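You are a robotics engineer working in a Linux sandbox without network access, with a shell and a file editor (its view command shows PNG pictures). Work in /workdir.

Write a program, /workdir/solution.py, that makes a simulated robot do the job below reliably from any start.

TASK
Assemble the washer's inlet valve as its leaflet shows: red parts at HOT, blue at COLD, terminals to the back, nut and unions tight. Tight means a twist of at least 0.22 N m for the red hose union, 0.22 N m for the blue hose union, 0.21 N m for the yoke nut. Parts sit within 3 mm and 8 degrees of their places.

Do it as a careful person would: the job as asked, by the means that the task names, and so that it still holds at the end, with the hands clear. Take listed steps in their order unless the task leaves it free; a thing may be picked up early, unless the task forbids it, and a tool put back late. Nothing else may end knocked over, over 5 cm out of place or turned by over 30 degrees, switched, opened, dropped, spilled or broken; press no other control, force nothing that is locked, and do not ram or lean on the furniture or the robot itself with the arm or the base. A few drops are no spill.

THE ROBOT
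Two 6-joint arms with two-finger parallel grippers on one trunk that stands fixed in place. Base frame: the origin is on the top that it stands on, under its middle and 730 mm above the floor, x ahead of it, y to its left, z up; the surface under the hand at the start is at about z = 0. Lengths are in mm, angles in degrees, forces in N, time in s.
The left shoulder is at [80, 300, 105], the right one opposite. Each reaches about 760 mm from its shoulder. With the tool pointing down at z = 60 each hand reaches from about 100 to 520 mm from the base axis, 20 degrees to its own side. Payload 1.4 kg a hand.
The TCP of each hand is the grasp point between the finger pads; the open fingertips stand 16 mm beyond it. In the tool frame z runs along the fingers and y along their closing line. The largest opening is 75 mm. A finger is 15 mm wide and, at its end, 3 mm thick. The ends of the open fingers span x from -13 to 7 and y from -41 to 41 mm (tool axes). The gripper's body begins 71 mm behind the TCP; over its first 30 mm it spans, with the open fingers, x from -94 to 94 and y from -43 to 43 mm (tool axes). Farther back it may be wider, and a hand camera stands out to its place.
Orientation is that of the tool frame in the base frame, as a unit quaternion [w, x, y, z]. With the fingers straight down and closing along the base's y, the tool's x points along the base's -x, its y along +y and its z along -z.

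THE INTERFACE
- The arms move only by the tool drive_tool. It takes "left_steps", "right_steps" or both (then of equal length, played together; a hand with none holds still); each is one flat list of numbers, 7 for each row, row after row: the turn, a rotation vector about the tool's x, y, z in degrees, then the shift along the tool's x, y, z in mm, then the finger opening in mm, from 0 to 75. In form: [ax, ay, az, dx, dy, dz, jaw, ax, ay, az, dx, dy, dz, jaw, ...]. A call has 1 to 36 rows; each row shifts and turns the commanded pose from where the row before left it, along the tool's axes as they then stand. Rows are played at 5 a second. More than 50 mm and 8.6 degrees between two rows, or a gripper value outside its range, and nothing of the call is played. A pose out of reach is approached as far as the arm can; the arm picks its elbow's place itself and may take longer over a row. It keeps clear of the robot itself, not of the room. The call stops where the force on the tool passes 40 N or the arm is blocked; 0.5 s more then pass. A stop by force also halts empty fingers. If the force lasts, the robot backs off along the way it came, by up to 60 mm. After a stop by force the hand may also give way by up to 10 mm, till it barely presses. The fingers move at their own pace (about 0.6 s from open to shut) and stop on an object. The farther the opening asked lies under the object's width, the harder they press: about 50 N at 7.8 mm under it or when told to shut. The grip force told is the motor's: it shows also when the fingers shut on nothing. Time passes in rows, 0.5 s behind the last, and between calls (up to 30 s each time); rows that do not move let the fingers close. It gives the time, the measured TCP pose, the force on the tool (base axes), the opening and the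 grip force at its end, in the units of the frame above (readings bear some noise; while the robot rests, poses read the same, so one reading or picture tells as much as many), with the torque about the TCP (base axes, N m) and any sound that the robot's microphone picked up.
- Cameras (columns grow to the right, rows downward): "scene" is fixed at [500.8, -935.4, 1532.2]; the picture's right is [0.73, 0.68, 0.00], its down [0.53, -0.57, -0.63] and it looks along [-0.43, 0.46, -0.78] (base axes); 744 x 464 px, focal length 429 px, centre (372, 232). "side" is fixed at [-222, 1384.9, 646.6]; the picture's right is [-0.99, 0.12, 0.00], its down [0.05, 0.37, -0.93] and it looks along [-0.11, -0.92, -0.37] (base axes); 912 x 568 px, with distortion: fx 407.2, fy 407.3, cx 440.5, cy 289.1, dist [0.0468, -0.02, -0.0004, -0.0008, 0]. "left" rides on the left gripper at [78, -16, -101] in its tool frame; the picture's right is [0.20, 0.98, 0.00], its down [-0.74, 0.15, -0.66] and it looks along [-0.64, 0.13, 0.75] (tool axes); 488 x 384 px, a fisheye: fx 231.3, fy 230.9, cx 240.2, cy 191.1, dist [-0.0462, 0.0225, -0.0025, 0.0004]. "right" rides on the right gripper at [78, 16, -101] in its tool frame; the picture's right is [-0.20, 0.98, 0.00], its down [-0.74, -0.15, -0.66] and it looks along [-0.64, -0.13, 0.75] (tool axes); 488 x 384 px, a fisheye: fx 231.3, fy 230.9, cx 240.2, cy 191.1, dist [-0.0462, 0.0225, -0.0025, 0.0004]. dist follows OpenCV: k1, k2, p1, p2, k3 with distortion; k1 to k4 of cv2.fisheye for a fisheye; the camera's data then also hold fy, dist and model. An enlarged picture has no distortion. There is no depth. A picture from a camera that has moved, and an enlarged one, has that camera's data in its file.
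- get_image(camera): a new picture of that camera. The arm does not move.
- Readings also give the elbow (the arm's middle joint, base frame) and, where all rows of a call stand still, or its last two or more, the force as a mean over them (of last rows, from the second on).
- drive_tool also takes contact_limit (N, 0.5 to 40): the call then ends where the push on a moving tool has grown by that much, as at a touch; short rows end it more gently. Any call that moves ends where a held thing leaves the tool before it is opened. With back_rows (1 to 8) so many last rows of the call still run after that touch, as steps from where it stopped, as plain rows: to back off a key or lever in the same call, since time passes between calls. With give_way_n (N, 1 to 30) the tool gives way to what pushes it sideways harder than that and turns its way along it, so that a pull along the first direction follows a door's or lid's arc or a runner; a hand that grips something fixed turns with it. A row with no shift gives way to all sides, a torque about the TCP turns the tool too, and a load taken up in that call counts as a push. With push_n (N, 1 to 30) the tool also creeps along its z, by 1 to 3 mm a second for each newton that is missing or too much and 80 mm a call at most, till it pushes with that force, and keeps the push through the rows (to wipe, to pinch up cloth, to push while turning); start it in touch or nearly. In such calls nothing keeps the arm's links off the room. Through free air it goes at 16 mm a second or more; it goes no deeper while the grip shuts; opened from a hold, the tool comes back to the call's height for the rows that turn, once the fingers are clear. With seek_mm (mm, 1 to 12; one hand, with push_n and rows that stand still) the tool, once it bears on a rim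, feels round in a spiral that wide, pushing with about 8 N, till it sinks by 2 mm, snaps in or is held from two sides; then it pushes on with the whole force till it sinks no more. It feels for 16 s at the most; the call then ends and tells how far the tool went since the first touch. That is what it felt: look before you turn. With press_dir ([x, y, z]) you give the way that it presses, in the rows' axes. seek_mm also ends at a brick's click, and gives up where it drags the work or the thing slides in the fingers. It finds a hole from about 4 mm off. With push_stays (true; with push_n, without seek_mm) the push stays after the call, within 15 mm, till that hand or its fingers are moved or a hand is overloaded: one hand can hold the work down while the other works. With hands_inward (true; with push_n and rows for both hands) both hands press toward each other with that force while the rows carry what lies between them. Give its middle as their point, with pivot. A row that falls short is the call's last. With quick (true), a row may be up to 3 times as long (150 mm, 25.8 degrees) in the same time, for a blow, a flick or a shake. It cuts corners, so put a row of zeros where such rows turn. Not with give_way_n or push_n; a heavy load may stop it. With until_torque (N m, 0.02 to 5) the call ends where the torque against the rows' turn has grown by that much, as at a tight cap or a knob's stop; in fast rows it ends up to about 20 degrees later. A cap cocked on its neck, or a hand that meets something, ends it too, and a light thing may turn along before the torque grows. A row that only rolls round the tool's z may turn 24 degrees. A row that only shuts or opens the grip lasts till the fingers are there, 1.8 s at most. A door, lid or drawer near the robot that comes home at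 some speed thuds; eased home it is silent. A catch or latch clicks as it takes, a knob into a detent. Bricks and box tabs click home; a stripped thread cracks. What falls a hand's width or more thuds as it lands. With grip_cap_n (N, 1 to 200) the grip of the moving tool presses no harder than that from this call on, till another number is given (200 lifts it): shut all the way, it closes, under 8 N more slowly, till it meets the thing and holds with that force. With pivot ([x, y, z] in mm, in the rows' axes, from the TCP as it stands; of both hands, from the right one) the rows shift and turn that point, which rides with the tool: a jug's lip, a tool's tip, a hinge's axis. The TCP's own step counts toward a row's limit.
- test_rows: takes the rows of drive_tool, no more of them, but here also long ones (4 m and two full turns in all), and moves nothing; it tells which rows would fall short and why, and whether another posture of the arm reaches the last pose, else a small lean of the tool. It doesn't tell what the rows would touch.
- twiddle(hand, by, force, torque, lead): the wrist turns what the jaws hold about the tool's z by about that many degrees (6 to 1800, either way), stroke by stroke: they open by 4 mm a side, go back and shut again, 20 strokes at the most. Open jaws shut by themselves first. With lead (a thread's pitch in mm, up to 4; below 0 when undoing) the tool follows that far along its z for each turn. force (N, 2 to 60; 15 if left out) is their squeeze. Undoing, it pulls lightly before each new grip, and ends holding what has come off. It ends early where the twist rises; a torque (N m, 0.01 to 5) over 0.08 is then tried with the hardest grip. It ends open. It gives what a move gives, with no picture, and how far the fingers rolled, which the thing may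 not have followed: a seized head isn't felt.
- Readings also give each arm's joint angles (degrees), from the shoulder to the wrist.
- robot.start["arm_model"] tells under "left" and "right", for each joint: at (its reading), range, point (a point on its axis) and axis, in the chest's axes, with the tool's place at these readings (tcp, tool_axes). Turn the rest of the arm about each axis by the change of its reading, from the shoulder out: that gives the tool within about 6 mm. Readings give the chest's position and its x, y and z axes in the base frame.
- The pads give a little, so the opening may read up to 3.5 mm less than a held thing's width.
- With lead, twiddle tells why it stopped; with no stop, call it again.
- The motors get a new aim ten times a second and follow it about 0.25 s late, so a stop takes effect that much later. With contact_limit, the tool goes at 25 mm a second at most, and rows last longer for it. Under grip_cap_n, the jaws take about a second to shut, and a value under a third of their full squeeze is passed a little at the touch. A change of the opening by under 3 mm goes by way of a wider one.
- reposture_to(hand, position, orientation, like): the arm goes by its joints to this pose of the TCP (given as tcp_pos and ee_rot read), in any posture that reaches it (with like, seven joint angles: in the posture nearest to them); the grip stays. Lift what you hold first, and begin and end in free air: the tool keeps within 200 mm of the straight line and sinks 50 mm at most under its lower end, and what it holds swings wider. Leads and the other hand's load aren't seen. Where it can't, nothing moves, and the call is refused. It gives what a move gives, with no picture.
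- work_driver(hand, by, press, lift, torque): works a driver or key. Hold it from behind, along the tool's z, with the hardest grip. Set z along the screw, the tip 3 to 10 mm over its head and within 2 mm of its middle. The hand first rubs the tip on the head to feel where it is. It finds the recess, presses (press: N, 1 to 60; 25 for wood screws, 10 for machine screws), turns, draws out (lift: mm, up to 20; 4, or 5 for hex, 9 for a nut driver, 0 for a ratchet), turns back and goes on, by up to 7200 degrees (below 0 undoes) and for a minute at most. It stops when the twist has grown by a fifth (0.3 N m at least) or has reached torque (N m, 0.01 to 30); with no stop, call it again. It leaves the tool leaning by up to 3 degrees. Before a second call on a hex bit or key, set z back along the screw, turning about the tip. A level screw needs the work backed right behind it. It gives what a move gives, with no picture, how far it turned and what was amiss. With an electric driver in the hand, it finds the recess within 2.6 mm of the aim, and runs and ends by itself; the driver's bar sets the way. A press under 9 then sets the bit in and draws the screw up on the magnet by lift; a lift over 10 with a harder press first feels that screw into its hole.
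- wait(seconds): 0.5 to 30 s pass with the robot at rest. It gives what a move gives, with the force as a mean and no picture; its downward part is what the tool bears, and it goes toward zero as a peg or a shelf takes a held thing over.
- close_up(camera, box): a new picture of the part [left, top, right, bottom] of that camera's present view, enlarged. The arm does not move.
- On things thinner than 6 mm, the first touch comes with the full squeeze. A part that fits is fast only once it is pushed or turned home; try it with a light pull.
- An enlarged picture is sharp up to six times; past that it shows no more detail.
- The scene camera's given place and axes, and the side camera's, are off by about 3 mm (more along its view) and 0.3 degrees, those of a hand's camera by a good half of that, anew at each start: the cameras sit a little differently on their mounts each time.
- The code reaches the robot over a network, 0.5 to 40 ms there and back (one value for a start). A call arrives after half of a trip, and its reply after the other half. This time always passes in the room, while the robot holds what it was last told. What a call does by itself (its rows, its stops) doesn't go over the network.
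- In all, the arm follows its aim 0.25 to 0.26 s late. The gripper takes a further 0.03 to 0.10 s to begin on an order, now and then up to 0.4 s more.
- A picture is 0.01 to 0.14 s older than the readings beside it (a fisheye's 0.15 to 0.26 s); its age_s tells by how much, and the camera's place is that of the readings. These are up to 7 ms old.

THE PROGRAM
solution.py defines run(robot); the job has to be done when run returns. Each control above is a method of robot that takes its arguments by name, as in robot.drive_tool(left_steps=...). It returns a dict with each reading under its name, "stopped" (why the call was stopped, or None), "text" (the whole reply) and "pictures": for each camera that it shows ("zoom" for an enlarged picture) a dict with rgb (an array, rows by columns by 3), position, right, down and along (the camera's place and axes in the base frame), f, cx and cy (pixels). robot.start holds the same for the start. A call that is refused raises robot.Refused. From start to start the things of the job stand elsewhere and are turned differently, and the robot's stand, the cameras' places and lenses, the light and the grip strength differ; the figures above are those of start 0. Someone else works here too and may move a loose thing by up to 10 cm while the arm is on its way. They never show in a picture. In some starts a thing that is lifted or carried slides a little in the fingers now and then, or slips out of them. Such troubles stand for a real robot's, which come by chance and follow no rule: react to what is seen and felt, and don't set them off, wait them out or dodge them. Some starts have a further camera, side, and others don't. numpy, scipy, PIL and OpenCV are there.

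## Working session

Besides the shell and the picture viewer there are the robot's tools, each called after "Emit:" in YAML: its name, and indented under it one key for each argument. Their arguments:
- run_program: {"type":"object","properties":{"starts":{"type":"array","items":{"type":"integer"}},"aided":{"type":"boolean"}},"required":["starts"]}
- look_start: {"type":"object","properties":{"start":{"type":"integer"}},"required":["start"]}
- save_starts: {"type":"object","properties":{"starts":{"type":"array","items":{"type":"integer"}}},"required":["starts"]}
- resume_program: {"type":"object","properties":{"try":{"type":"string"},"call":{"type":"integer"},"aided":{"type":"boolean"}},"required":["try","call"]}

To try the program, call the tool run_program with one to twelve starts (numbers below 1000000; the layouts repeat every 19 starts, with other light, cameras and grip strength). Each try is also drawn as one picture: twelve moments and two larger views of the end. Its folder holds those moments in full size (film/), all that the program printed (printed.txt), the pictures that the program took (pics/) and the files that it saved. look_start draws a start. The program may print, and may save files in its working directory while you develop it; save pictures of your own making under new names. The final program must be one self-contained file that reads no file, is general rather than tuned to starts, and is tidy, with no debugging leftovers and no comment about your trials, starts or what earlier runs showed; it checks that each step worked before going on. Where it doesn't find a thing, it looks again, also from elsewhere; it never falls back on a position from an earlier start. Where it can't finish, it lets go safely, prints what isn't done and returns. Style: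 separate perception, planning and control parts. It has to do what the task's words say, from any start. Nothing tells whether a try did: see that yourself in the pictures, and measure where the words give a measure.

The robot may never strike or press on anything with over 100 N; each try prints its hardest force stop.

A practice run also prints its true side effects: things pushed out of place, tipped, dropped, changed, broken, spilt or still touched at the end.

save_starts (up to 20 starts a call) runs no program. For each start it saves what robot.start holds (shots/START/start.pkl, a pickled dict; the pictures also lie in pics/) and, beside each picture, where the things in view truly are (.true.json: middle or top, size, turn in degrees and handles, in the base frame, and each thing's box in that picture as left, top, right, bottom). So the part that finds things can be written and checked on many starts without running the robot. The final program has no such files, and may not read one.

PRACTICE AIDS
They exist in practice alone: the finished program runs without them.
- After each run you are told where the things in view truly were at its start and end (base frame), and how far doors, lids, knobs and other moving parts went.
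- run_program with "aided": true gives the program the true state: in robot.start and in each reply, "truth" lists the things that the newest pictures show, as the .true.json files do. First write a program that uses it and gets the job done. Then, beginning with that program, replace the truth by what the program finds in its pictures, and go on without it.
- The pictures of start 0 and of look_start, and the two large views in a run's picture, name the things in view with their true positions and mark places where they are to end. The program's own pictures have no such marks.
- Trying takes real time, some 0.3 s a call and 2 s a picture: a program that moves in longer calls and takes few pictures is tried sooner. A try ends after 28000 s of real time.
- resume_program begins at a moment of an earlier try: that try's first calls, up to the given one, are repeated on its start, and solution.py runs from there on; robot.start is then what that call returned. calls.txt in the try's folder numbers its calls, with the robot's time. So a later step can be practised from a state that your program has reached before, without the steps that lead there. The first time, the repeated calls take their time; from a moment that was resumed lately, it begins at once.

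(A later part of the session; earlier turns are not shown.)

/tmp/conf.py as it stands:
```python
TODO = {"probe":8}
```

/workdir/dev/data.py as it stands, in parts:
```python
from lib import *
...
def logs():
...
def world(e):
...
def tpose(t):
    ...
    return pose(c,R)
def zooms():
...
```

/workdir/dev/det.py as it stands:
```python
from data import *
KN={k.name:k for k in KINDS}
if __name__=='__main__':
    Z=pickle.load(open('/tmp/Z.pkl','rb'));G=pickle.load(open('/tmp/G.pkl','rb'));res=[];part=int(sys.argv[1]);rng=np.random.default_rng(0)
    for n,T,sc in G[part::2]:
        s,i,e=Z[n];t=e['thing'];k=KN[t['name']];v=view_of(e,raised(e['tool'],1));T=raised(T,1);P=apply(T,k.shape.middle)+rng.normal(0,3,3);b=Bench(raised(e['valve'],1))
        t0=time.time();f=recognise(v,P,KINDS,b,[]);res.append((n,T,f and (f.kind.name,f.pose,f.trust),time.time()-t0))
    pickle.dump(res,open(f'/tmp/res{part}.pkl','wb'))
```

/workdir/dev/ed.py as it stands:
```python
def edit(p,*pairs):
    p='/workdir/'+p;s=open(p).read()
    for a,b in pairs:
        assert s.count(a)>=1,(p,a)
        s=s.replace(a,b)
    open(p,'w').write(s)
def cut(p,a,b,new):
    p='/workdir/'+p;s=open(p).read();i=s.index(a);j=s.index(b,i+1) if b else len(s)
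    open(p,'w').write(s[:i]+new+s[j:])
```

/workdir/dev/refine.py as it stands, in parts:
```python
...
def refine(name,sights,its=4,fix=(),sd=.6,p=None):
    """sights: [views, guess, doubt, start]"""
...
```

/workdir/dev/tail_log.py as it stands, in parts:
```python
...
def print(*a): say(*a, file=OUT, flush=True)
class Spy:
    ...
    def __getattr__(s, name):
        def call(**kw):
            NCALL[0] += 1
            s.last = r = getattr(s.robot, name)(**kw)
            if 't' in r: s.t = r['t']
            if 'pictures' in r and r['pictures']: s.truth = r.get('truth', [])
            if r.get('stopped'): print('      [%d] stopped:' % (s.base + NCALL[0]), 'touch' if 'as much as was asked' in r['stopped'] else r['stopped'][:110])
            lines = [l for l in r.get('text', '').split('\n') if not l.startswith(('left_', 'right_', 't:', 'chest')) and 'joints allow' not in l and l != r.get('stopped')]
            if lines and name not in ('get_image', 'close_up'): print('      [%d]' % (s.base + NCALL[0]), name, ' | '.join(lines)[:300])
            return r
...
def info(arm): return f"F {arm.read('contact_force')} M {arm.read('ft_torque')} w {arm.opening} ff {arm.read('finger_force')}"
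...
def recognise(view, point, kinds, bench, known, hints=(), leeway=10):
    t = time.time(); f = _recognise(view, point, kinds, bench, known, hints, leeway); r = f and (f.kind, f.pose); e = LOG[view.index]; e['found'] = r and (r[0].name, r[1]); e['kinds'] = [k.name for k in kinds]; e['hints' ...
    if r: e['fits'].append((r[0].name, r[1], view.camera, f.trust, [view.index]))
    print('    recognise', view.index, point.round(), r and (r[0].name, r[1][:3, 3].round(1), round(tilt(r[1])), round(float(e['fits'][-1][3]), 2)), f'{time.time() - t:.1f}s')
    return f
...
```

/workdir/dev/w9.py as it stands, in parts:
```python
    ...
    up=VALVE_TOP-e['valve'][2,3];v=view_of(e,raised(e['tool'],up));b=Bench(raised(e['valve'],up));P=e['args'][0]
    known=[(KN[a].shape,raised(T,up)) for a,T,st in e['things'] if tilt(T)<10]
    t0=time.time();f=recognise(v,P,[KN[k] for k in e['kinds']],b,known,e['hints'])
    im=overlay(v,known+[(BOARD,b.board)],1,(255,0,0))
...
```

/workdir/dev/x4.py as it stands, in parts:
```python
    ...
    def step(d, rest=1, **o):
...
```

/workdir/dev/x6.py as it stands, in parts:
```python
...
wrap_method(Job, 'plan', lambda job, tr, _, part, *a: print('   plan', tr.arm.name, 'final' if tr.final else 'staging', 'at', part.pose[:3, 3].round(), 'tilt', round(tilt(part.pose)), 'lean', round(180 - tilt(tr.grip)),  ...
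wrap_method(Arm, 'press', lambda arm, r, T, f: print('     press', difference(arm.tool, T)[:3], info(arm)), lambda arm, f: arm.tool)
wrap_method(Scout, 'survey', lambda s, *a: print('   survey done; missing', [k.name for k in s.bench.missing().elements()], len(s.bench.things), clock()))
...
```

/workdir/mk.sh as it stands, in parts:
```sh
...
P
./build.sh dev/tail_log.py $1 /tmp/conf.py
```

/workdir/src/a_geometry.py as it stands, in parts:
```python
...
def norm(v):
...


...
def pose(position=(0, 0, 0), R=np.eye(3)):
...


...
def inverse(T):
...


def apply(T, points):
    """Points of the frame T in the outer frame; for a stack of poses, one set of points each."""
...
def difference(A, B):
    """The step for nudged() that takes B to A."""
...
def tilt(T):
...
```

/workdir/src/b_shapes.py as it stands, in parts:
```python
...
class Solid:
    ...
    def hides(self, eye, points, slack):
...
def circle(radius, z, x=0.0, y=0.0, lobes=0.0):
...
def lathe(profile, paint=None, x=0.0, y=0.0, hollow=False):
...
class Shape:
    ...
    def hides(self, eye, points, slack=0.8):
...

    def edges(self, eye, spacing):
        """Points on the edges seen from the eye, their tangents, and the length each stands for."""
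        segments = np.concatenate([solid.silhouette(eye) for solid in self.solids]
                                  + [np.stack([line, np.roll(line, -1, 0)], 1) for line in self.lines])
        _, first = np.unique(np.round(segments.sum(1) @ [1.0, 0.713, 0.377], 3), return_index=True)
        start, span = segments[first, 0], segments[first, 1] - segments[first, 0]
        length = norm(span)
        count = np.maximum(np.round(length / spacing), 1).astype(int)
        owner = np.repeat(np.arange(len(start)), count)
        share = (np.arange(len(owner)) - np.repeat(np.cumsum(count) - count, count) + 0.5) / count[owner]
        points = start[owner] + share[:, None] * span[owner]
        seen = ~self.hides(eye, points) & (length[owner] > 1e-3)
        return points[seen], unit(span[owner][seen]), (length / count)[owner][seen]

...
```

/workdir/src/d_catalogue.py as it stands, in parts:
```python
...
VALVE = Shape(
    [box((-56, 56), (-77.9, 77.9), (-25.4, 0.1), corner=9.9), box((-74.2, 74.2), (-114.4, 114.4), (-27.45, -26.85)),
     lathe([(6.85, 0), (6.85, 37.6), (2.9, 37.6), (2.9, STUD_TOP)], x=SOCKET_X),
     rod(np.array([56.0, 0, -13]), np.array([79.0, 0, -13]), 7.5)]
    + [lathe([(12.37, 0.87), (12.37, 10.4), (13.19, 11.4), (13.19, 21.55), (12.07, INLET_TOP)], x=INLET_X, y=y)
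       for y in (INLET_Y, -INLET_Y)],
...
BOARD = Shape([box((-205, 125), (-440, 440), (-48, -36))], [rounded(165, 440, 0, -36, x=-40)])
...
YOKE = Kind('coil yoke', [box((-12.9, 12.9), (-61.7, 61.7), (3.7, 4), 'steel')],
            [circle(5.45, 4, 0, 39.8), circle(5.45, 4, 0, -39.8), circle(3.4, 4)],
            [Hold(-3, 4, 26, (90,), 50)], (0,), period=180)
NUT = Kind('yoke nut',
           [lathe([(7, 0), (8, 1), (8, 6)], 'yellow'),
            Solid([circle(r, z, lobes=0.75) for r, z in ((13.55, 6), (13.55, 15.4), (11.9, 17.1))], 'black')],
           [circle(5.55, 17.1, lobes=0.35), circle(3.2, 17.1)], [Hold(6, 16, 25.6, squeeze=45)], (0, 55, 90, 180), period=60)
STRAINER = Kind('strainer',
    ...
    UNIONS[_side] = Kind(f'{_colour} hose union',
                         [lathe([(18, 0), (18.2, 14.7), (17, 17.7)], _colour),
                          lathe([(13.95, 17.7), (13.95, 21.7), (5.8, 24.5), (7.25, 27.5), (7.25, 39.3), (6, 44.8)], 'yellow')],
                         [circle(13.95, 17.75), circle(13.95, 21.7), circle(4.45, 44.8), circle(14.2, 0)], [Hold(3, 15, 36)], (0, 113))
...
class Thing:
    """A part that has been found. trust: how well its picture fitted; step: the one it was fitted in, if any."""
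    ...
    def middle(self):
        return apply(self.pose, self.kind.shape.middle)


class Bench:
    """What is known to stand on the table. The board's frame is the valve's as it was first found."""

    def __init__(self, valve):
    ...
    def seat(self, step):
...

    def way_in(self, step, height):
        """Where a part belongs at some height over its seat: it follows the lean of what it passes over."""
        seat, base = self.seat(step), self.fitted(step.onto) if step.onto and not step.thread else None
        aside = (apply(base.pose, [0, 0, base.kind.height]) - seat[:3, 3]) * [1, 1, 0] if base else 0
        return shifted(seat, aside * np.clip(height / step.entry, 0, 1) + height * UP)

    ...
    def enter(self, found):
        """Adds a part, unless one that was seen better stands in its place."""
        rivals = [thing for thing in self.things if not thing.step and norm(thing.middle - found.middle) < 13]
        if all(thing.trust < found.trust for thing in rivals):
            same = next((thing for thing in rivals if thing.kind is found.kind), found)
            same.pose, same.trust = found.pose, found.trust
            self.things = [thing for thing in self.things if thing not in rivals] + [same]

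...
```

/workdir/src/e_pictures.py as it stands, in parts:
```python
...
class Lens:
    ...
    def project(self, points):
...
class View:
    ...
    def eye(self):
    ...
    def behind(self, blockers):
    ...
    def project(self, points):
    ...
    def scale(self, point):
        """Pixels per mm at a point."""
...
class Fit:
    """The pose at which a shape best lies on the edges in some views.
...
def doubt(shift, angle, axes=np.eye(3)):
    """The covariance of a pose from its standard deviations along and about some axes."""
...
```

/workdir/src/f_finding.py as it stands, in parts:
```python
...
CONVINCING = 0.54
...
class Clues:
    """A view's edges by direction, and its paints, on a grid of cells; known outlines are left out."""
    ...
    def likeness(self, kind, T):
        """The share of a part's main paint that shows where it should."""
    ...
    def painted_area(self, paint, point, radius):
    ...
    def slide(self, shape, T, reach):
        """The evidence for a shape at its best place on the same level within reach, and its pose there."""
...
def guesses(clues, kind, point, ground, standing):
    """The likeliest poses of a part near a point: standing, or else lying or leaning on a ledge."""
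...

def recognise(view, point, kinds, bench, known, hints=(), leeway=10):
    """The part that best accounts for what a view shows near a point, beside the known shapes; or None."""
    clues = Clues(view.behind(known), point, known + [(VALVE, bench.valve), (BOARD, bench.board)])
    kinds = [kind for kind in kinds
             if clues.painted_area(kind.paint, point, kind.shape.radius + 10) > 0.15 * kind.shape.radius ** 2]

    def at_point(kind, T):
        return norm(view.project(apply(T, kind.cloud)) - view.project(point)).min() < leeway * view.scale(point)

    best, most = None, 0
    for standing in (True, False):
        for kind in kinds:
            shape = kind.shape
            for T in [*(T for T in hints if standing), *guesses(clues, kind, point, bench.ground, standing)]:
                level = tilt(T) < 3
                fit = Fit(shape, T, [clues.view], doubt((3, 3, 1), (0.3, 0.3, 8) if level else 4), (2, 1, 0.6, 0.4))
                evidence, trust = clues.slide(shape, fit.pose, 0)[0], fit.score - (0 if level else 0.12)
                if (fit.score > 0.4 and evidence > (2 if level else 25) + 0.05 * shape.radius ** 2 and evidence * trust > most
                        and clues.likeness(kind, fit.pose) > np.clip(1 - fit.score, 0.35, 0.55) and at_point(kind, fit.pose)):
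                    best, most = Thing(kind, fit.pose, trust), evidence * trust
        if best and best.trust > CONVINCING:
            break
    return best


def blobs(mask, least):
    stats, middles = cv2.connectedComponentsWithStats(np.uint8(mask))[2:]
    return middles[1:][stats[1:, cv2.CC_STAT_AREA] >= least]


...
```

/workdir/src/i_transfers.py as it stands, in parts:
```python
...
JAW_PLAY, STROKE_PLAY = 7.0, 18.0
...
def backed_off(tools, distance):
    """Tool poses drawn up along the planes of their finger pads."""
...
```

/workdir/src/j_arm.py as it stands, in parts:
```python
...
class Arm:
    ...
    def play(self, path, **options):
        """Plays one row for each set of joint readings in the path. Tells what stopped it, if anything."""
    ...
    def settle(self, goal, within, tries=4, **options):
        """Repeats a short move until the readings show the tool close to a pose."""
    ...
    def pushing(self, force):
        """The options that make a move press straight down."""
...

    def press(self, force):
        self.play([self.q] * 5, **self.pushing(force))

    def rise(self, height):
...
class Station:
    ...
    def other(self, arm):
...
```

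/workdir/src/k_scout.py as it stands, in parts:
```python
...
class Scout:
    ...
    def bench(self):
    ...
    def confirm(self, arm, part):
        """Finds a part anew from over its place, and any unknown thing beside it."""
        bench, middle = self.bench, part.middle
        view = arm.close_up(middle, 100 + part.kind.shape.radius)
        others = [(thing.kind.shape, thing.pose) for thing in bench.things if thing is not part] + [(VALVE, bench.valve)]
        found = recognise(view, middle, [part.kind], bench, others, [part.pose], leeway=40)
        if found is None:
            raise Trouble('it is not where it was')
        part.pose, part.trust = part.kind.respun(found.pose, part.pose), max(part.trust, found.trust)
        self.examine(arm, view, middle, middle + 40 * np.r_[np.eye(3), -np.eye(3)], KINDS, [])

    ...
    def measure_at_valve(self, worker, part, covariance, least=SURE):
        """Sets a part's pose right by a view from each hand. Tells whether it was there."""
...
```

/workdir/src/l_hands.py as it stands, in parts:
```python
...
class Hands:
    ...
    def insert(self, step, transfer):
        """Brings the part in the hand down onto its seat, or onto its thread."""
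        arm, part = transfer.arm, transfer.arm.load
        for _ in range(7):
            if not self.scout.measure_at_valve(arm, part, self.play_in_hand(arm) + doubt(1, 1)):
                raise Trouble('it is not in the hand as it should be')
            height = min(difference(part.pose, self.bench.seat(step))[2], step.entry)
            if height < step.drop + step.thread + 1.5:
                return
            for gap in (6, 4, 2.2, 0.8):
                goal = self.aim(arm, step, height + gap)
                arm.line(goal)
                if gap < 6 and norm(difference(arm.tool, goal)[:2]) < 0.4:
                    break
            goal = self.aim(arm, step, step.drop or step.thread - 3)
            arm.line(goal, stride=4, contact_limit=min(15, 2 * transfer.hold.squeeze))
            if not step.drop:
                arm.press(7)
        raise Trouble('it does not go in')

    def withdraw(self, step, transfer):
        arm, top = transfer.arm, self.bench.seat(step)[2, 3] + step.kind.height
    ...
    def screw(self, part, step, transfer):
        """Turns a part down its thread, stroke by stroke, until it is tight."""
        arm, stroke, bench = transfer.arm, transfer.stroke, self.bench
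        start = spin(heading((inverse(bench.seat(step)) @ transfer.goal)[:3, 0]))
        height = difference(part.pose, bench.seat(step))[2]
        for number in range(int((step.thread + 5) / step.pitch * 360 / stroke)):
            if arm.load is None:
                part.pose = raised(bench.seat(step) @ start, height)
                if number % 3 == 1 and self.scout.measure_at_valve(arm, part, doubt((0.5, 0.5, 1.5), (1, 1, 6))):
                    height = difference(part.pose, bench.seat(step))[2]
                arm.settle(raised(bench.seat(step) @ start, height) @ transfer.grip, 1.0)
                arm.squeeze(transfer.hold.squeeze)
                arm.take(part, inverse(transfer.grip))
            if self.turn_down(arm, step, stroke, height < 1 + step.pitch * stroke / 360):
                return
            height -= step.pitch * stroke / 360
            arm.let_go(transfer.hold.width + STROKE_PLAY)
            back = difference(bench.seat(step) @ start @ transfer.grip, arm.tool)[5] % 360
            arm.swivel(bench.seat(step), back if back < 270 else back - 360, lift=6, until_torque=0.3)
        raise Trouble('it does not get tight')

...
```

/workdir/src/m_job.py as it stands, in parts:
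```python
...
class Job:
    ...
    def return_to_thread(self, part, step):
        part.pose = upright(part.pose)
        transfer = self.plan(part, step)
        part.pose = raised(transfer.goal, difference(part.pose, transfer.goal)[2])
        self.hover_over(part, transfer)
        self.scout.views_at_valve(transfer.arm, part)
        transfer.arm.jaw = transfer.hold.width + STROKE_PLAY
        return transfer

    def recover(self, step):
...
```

```bash
cd /workdir; python3 - <<'E'
import sys; sys.path.insert(0,'dev')
from ed import edit, cut
edit('src/b_shapes.py',
 ("    def edges(self, eye, spacing):\n        \"\"\"Points on the edges seen", """    def contains(self, points):
        return np.all([self.hides(self.middle + 500 * way, points, 1.5) for way in np.r_[np.eye(3), -np.eye(3)]], 0)

    def edges(self, eye, spacing):
        \"\"\"Points on the edges seen"""))
edit('src/d_catalogue.py',
 ("        return apply(self.pose, self.kind.shape.middle)\n", """        return apply(self.pose, self.kind.shape.middle)

    def overlaps(self, other):
        points = apply(inverse(self.pose) @ other.pose, other.kind.cloud)
        return norm(self.middle - other.middle) < 13 or self.kind.shape.contains(points).sum() > 3
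"""),
 ("if not thing.step and norm(thing.middle - found.middle) < 13]", "if not thing.step and thing.overlaps(found)]"))
cut('src/f_finding.py','def recognise(','def blobs(','''def recognise(view, point, kinds, bench, known, expected=None, leeway=10):
    """The part that best accounts for what a view shows near a point, beside the known shapes; or None.

    A part that is expected there is known by its outline alone, all others by their paint too.
    """
    clues = Clues(view.behind(known), point, known + [(VALVE, bench.valve), (BOARD, bench.board)])
    kinds = [kind for kind in kinds
             if clues.painted_area(kind.paint, point, kind.shape.radius + 10) > 0.15 * kind.shape.radius ** 2]

    def appraise(kind, guess, by_outline):
        shape, level = kind.shape, tilt(guess) < 3
        fit = Fit(shape, guess, [clues.view], doubt((3, 3, 1), (0.3, 0.3, 8) if level else 4), (2, 1, 0.6, 0.4))
        evidence, trust = clues.slide(shape, fit.pose, 0)[0], fit.score - (0 if level else 0.12)
        clear = fit.score > 0.4 and evidence > (2 if level else 25) + 0.05 * shape.radius ** 2
        alike = by_outline and trust > CONVINCING or clues.likeness(kind, fit.pose) > np.clip(1 - fit.score, 0.35, 0.55)
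        there = norm(view.project(apply(fit.pose, kind.cloud)) - view.project(point)).min() < leeway * view.scale(point)
        return [(evidence * trust, Thing(kind, fit.pose, trust))] if clear and alike and there else []

    found, best = [], None
    for guess in [expected.pose, clues.slide(expected.kind.shape, expected.pose, 8)[1]] if expected else []:
        found += appraise(expected.kind, guess, True)
    for standing in (True, False):
        for kind in kinds:
            for guess in guesses(clues, kind, point, bench.ground, standing):
                found += appraise(kind, guess, False)
        best = max(found, key=lambda merit_and_thing: merit_and_thing[0], default=(0, None))[1]
        if best and best.trust > CONVINCING:
            break
    return best


''')
edit('src/k_scout.py',("bench, others, [part.pose], leeway=40)","bench, others, part, leeway=40)"))
edit('src/j_arm.py',("""    def press(self, force):
        self.play([self.q] * 5, **self.pushing(force))
""","""    def press(self, force, **options):
        self.play([self.q] * 5, **self.pushing(force), **options)
"""))
edit('src/l_hands.py',
 ("        for _ in range(7):\n            if not self.scout.measure_at_valve(arm, part, self.play","        for attempt in range(7):\n            if not self.scout.measure_at_valve(arm, part, self.play"),
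 ("""            height = min(difference(part.pose, self.bench.seat(step))[2], step.entry)
            if height < step.drop + step.thread + 1.5:
                return
""","""            height = min(self.bench.height_over_seat(part, step), step.entry)
            if height < home:
                return
"""),
 ("        arm, part = transfer.arm, transfer.arm.load\n","        arm, part, home = transfer.arm, transfer.arm.load, step.drop + step.thread + 1.5\n"),
 ("""                arm.press(7)
        raise""","""                arm.press(7)
                if attempt and self.bench.height_over_seat(part, step) > home + 2:
                    arm.press(8, seek_mm=2.5)
        raise"""),
 ("        height = difference(part.pose, bench.seat(step))[2]\n        for number","        height = bench.height_over_seat(part, step)\n        for number"),
 ("                    height = difference(part.pose, bench.seat(step))[2]\n","                    height = bench.height_over_seat(part, step)\n"),
 ("@ transfer.grip, 1.0)","@ transfer.grip, 1.0, contact_limit=12)"))
edit('src/d_catalogue.py',("    def way_in(self","""    def height_over_seat(self, part, step):
        return part.pose[2, 3] - self.seat(step)[2, 3]

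    def way_in(self"""))
edit('src/m_job.py',("""        transfer.arm.jaw = transfer.hold.width + STROKE_PLAY
""","""        transfer.arm.jaw = transfer.hold.width + STROKE_PLAY
        transfer.arm.settle(backed_off(part.pose @ transfer.grip, 25), 2)
"""))
edit('dev/tail_log.py',("known, hints=(), leeway=10):","known, hints=None, leeway=10):"),("e['hints'] = hints","e['hints'] = hints and hints.pose"),
 ("lambda arm, r, T, f: print('     press', difference(arm.tool, T)[:3], info(arm)), lambda arm, f: arm.tool)","lambda arm, r, T, f, **k: print('     press', k or '', difference(arm.tool, T)[:3], info(arm)), lambda arm, f, **k: arm.tool)"),
 ("and 'joints allow' not in l","and 'joints allow' not in l and 'stops so far' not in l"))
edit('dev/w9.py',("b,known,e['hints'])","b,known,Thing(KN[e['kinds'][0]],np.reshape(e['hints'],(4,4)),1) if np.size(e['hints'])>1 else None)"),("if tilt(T)<10]","if tilt(T)<10 and (np.size(e['hints'])<2 or norm(T[:3,3]-np.reshape(e['hints'],(4,4))[:3,3])>1)]"))
E
cat dev/refine.py; cat mk.sh build.sh
```

```text
# Gauss-Newton on model parameters over many sightings
from data import *
from scipy.spatial import cKDTree
M={}
M['diaphragm']=(dict(r=13,h=8,cr=8.2,H=15.9,b=5.3,c=0.6,r0=12.4,z0=.6),lambda p:Shape([lathe([(p['r0'],0),(p['r'],p['z0']),(p['r'],p['h'])],'black'),lathe([(p['cr'],p['h']),(p['cr'],p['H']-p['c']),(p['cr']-p['c'],p['H']),(p['b'],p['H']),(p['b'],p['h'])],'grey')],[circle(p['cr'],p['h']),circle(p['b'],p['H']),circle(p['b'],p['h']),circle(p['cr'],p['H']-p['c'])]))
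M['plunger']=(dict(r=5,H=28,c=1,cz=1,c0=1,z0=1),lambda p:Shape([lathe([(p['r']-p['c0'],0),(p['r'],p['z0']),(p['r'],p['H']-p['cz']),(p['r']-p['c'],p['H'])],'steel')],[circle(p['r'],p['H']-p['cz']),circle(p['r']-p['c'],p['H'])]))
M['plunger guide']=(dict(r=16.3,h=4.1,tr=11.2,th=38.8,tc=1.,tcz=2.,pr=4.8,H=47,c=1,cz=2.5,b=8),lambda p:Shape([lathe([(p['r'],0),(p['r'],p['h']),(p['tr'],p['h']),(p['tr'],p['th']-p['tcz']),(p['tr']-p['tc'],p['th']),(p['pr'],p['th']),(p['pr'],p['H']-p['cz']),(p['pr']-p['c'],p['H'])],'yellow')],[circle(p['r'],p['h']),circle(p['tr']-p['tc'],p['th']),circle(p['pr']-p['c'],p['H']),circle(p['b'],0),circle(p['r'],0)]))
def strainer(p):
    zs=[p['z0']+k*p['dz'] for k in range(4)]
    return Shape([lathe([(p['r0'],0),(p['ri'],p['z0']),(p['ri'],zs[3]+p['t']),(p['rt'],p['H'])],'steel')]+[lathe([(p['r'],z),(p['r'],z+p['t'])],'grey') for z in zs],[circle(p['rt'],p['H'])]+[circle(p['ri'],z+p['t']) for z in zs[:3]])
M['strainer']=(dict(r=8.6,H=31,ri=8.1,rt=7.55,z0=3.8,dz=8.5,t=1.3,r0=6),strainer)
M['hose washer']=(dict(r=12.65,ri=8.85,H=3.9,c=.5,cz=.5,c0=.4),lambda p:Shape([lathe([(p['ri'],0),(p['r']-p['c0'],0),(p['r'],p['c0']),(p['r'],p['H']-p['cz']),(p['r']-p['c'],p['H']),(p['ri'],p['H']),(p['ri'],0.01)],'orange')],[circle(p['ri'],p['H']),circle(p['ri'],.02)]))
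M['hose union']=(dict(r=18.2,h=14.7,c=1.2,cz=3,dr=13.95,dz=21.7,nr=5.8,bz=24.5,b2=7.25,b1z=27.5,b2z=39.3,tr=6,H=44.8,bi=4.45,r0=18,ri=14.2,z0=17.75),lambda p:Shape([lathe([(p['r0'],0),(p['r'],p['h']),(p['r']-p['c'],p['h']+p['cz'])],'red'),lathe([(p['dr'],p['z0']),(p['dr'],p['dz']),(p['nr'],p['bz']),(p['b2'],p['b1z']),(p['b2'],p['b2z']),(p['tr'],p['H'])],'yellow')],[circle(p['dr'],p['dz']),circle(p['dr'],p['z0']),circle(p['bi'],p['H']),circle(p['ri'],0)]))
M['yoke nut']=(dict(r=13.5,a=.75,z0=6,h=15.3,c=1.6,cr=8,H=17,ir=5.5,ia=.35,b=3.2,c0=1),lambda p:Shape([lathe([(p['cr']-p['c0'],0),(p['cr'],p['c0']),(p['cr'],p['z0'])],'yellow'),Solid([circle(p['r'],p['z0'],lobes=p['a']),circle(p['r'],p['h'],lobes=p['a']),circle(p['r']-p['c'],p['H'],lobes=p['a'])],'black')],[circle(p['ir'],p['H'],lobes=p['ia']),circle(p['b'],p['H'])]))
M['coil']=(dict(w=19,cr=5,H=34,b=11.9,f=.5,ty=10.1,tx=25.4,t0=9,t1=24,sx=34,s0=2,s1=8.3,sz=16.5),lambda p:Shape([Solid([rounded(p['w']-d,p['w']-d,p['cr']-d,z) for d,z in((p['f'],0),(0,p['f']),(0,p['H']-p['f']),(p['f'],p['H']))],'red'),box((p['w'],p['tx']),(-p['ty'],p['ty']),(p['t0'],p['t1']),'black')]+[box((p['tx'],p['sx']),(s*p['s0'],s*p['s1']),(p['sz']-.4,p['sz']+.4),'yellow') for s in(1,-1)],[circle(p['b'],p['H']),rounded(p['w']-.2,p['w']-.2,p['cr'],p['H']-.1)]))
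M['coil yoke']=(dict(l=61.7,w=12.9,H=4,hy=39.8,hr=5.45,c=3.4,z0=3.6),lambda p:Shape([box((-p['w'],p['w']),(-p['l'],p['l']),(p['z0'],p['H']),'steel')],[circle(p['hr'],p['H'],0,p['hy']),circle(p['hr'],p['H'],0,-p['hy']),circle(p['c'],p['H'])]))
def refine(name,sights,its=4,fix=(),sd=.6,p=None):
    """sights: [views, guess, doubt, start]"""
    p0,make=M[name];p=dict(p or p0);keys=[k for k in p if k not in fix]
    for it in range(its):
        sh=make(p);shs=[make({**p,k:p[k]+.1}) for k in keys];A=np.eye(len(keys))/sd**2;b=np.array([p0[k]-p[k] for k in keys])/sd**2;sc=[]
        for S in sights:
            views,guess,C,start=S
            f=Fit(sh,guess,views,C,(1,.5,.3) if it==0 else (.5,.3),start);S[3]=f.pose;sc.append(f.score)
            if f.score<.25: continue
            JJ=[];rr=[];ww=[]
            for v in views:
                E=EdgeSearch(v,sh,f.pose,.8 if it<2 else .5)
                if len(E.points)<5: continue
                t,w,_=E.pull(np.zeros(6),.5);_,u,n,_=v.outline(sh,f.pose,max(8/v.scale(apply(f.pose,sh.middle)),sh.radius/40))
                eye=apply(inverse(f.pose),v.eye);cols=[]
                for s2 in [sh]+shs:
                    P,tg,_=s2.edges(eye,.4);P=apply(f.pose,P);u2=v.project(P);t2=unit(v.project(P+.01*rotate(f.pose,tg))-u2)
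                    d,j=cKDTree(u2).query(u,6);al=np.abs(np.sum(t2[j]*n[:,None],2));j=j[np.arange(len(u)),np.argmin(d+8*al,1)]
                    n2=t2[j]@[[0,1],[-1,0]];n2*=np.sign(np.sum(n2*n,1))[:,None]
                    cols.append(np.sum((u2[j]-u)*n2,1))
                Jp=(np.array(cols[1:])-cols[0]).T/.1;Jp[np.abs(Jp)>2.5*v.scale(f.pose[:3,3])]=0
                JJ.append(np.c_[Jp,E.jacobian]);rr.append(t);ww.append(w*.3)
            J,r,w=np.vstack(JJ),np.hstack(rr),np.hstack(ww);H=(J.T*w)@J;g=(J.T*w)@r;n=len(keys)
            Pi=np.linalg.inv(C);H[n:,n:]+=Pi;g[n:]+=Pi@difference(guess,f.pose)
            K=H[:n,n:]@np.linalg.inv(H[n:,n:]);A+=H[:n,:n]-K@H[n:,:n];b+=g[:n]-K@g[n:]
        d=np.clip(1.3*np.linalg.solve(A,b),-.5,.5)
        for k,x in zip(keys,d): p[k]+=x
        print(name,it,len(sights),'score',np.percentile(sc,[0,10,50,90]),flush=True)
    s=np.sqrt(np.diag(np.linalg.inv(A)));print('  ',', '.join(f'{k}={p[k]:.2f}({e:.2f})' for k,e in zip(keys,s)))
    return p
def gather(name,runs,nz=12):
    sh=M[name][1](M[name][0]);out=[]
    for d in runs:
        L=pickle.load(open(d+'/log.pkl','rb'))['log'];done=set()
        for i,e in enumerate(L):
            for n,T,cam,score,idx in e['fits']:
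                if kname(n)!=name or tuple(idx) in done or score<.24 or tilt(T)>8 or e['tag']=='examine' and score<.6: continue
                done.add(tuple(idx));views=[]
                for j in idx:
                    ej=L[j];v=view_of(ej);c=[f[2] for f in ej['fits'] if f[4]==idx][0]
                    if angle_between(c[:3,2],v.camera[:3,2])>5: c=c@inverse(ej['tool']@ej['mount'])@v.camera
                    D=c@inverse(v.camera);v.camera=c;v.blockers=[(s,D@t) for s,t in v.blockers]
                    if len(idx)>1:
                        KN={k.name:k for k in KINDS}
                        v.blockers+=[(fingers(ej['other'][2],.5),ej['other'][1]),(PALM,ej['other'][1]),(VALVE,ej['valve'])]+[(KN[a].shape,b) for a,b,st in ej['things'] if st is not None]
                    views.append(v)
                out.append([views,T,doubt(4,(.7,.7,5) if e['tag'] in('pick','confirm','examine') else 3),T])
    return out
if __name__=='__main__':
    runs=[d for g in sys.argv[2].split(',') for d in glob.glob(f'/workdir/runs/{g}*')];ims=[]
    for name in sys.argv[1].split(','):
        S=gather(name,runs,8);S=S[::max(1,len(S)//30)]
        for x in S: x[3]=best_fit(M[name][1](M[name][0]),x[3],x[0],doubt(1,.3),.7,(1,.5,.3)).pose
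        p=refine(name,S,5);sh=M[name][1](p)
        for views,_,_,T in S[::max(1,len(S)//4)][:4]:
            for v in views[-1:]:
                c=apply(T,sh.middle);r=int(v.scale(c)*sh.radius*1.1);ims.append(cv2.getRectSubPix(overlay(v,[(sh,T)],2),(4*r,4*r),tuple(map(float,v.project(c)*2))))
    mont(ims,4,size=470)
#!/bin/bash
# mk.sh TAIL 'todo' [snapshot file]
cd /workdir; python3 - "$@" <<'P' > /tmp/conf.py
import sys,base64,zlib,pickle
print('TODO =',sys.argv[2])
if len(sys.argv)>3:
    b=open(sys.argv[3],'rb').read();print('SNAP =',repr(base64.b64encode(zlib.compress(b))));print('call',pickle.loads(b)['call'],file=sys.stderr)
P
./build.sh dev/tail_log.py $1 /tmp/conf.py
#!/bin/bash
cd /workdir; cat src/*.py "$@" > solution.py; python3 -c "compile(open('solution.py').read(),'s','exec')"; wc -l solution.pyTraceback (most recent call last):
  File "<stdin>", line 81, in <module>
  File "/workdir/dev/ed.py", line 4, in edit
    assert s.count(a)>=1,(p,a)
           ^^^^^^^^^^^^^
AssertionError: ('/workdir/dev/tail_log.py', "lambda arm, r, T, f: print('     press', difference(arm.tool, T)[:3], info(arm)), lambda arm, f: arm.tool)")
```

```bash
cd /workdir; export OMP_NUM_THREADS=1 OPENBLAS_NUM_THREADS=1; grep -n "'press'" dev/tail_log.py; python3 - <<'E'
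import sys; sys.path.insert(0,'dev')
from ed import edit, cut
edit('dev/tail_log.py',("known, hints=(), leeway=10):","known, hints=None, leeway=10):"),("e['hints'] = hints","e['hints'] = hints and hints.pose"),
 ("lambda arm, r, T, f: print('     press', ","lambda arm, r, T, f, **k: print('     press', k or '', "),("lambda arm, f: arm.tool)","lambda arm, f, **k: arm.tool)"),
 ("and 'joints allow' not in l","and 'joints allow' not in l and 'stops so far' not in l"))
edit('dev/w9.py',("b,known,e['hints'])","b,known,Thing(KN[e['kinds'][0]],np.reshape(e['hints'],(4,4)),1) if np.size(e['hints'])>1 else None)"),("if tilt(T)<10]","if tilt(T)<10 and (np.size(e['hints'])<2 or norm(T[:3,3]-np.reshape(e['hints'],(4,4))[:3,3])>1)]"))
edit('dev/refine.py',("(p['ri'],p['H']),(p['ri'],0.01)],'orange')]","(p['ri'],p['H'])],'orange',hollow=True)]"))
E
cd dev; rm -f /tmp/m.png; (python3 refine.py 'hose union,strainer' 026 > /tmp/r1.txt; cp /tmp/m.png /tmp/m1.png) & python3 refine.py 'yoke nut,coil yoke,hose washer' 026 | grep -v " [0-3] "; wait; grep -v " [0-3] " /tmp/r1.txt
```

```text
yoke nut 4 56 score [0.53 0.6  0.72 0.82]
   r=13.71(0.02), a=0.70(0.02), z0=5.48(0.08), h=14.74(0.08), c=1.72(0.05), cr=7.54(0.13), H=16.67(0.08), ir=5.52(0.03), ia=0.29(0.04), b=3.30(0.03), c0=0.71(0.18)
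coil yoke 4 30 score [0.46 0.58 0.7  0.86]
   l=61.54(0.07), w=12.87(0.02), H=4.10(0.37), hy=39.95(0.06), hr=5.74(0.03), c=3.66(0.06), z0=3.73(0.37)
hose washer 4 35 score [0.58 0.7  0.81 0.9 ]
   r=12.70(0.04), ri=8.91(0.03), H=3.96(0.07), c=0.56(0.15), cz=0.54(0.08), c0=0.40(0.09)
hose union 4 34 score [0.54 0.6  0.69 0.72]
   r=18.37(0.04), h=14.56(0.20), c=1.03(0.11), cz=2.91(0.24), dr=13.95(0.02), dz=21.84(0.06), nr=5.90(0.11), bz=24.59(0.35), b2=7.26(0.03), b1z=28.66(0.23), b2z=39.85(0.24), tr=5.95(0.04), H=44.92(0.07), bi=4.42(0.03), r0=17.96(0.04), ri=14.20(0.60), z0=17.87(0.07)
strainer 4 32 score [0.39 0.45 0.56 0.66]
   r=8.40(0.02), H=31.05(0.05), ri=8.25(0.02), rt=8.10(0.03), z0=3.90(0.04), dz=8.60(0.02), t=1.54(0.04), r0=5.59(0.07)Traceback (most recent call last):
  File "<stdin>", line 3, in <module>
  File "/workdir/dev/ed.py", line 4, in edit
    assert s.count(a)>=1,(p,a)
           ^^^^^^^^^^^^^
AssertionError: ('/workdir/dev/tail_log.py', "lambda arm, r, T, f: print('     press', ")
```

```bash
cd /workdir; export OMP_NUM_THREADS=1 OPENBLAS_NUM_THREADS=1; python3 - <<'E'
import sys; sys.path.insert(0,'dev')
from ed import edit, cut
edit('dev/tail_log.py',("known, hints=(), leeway=10):","known, hints=None, leeway=10):"),("e['hints'] = hints","e['hints'] = hints and hints.pose"),
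 ("and 'joints allow' not in l","and 'joints allow' not in l and 'stops so far' not in l"))
edit('dev/x6.py',("lambda arm, r, T, f: print('     press', ","lambda arm, r, T, f, **k: print('     press', k or '', "),("lambda arm, f: arm.tool)","lambda arm, f, **k: arm.tool)"))
edit('dev/w9.py',("b,known,e['hints'])","b,known,Thing(KN[e['kinds'][0]],np.reshape(e['hints'],(4,4)),1) if np.size(e['hints'])>1 else None)"),("if tilt(T)<10]","if tilt(T)<10 and (np.size(e['hints'])<2 or norm(T[:3,3]-np.reshape(e['hints'],(4,4))[:3,3])>1)]"))
edit('src/d_catalogue.py',
 ("[circle(5.45, 4, 0, 39.8), circle(5.45, 4, 0, -39.8), circle(3.4, 4)]","[circle(5.65, 4, 0, 39.9), circle(5.65, 4, 0, -39.9), circle(3.6, 4)]"),
 ("lathe([(7, 0), (8, 1), (8, 6)], 'yellow')","lathe([(7, 0), (7.7, 0.8), (7.7, 5.7)], 'yellow')"),
 ("((13.55, 6), (13.55, 15.4), (11.9, 17.1))","((13.7, 5.7), (13.7, 15), (12, 16.9))"),
 ("[circle(5.55, 17.1, lobes=0.35), circle(3.2, 17.1)]","[circle(5.55, 16.9, lobes=0.3), circle(3.3, 16.9)]"),
 ("(18.2, 14.7), (17, 17.7)","(18.35, 14.6), (17.3, 17.6)"),("(7.25, 27.5), (7.25, 39.3)","(7.25, 28.5), (7.25, 39.8)"))
E
cd dev; python3 w9.py 026_start4/102 026_start12/147 026_start16/171 026_start12/205
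```

```text
(no output)
```

View /tmp/m.png

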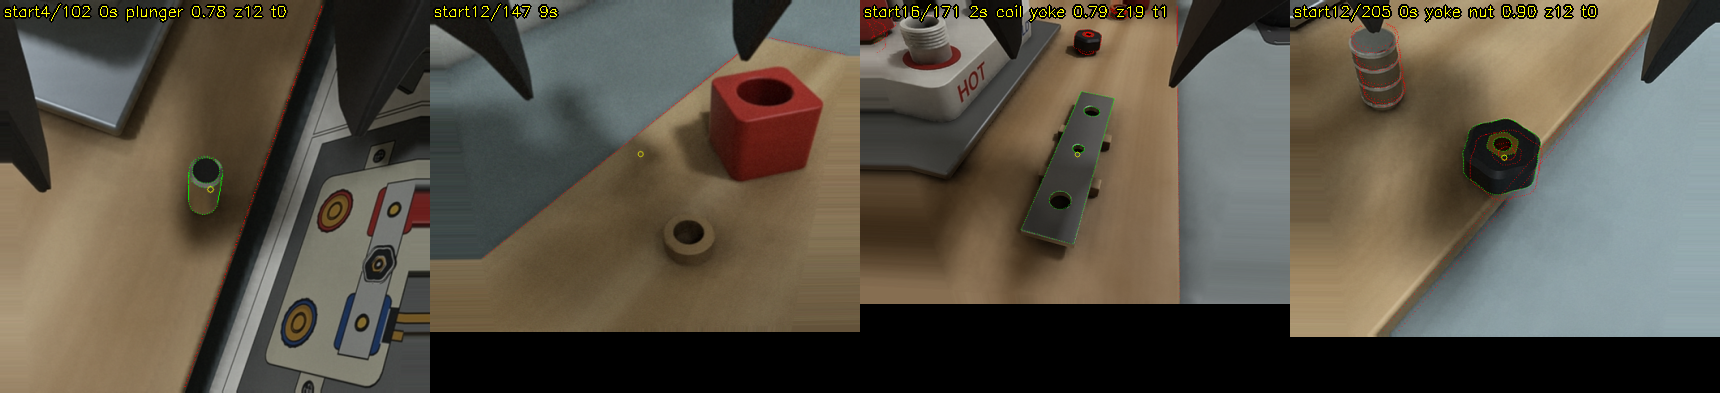

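```bash
cd /workdir; ./mk.sh dev/x6.py '{}'; python3 dev/lint.py
```

```text
2107 solution.py
undefined set()
unused ['_', 'CALLS']
attrs []
```

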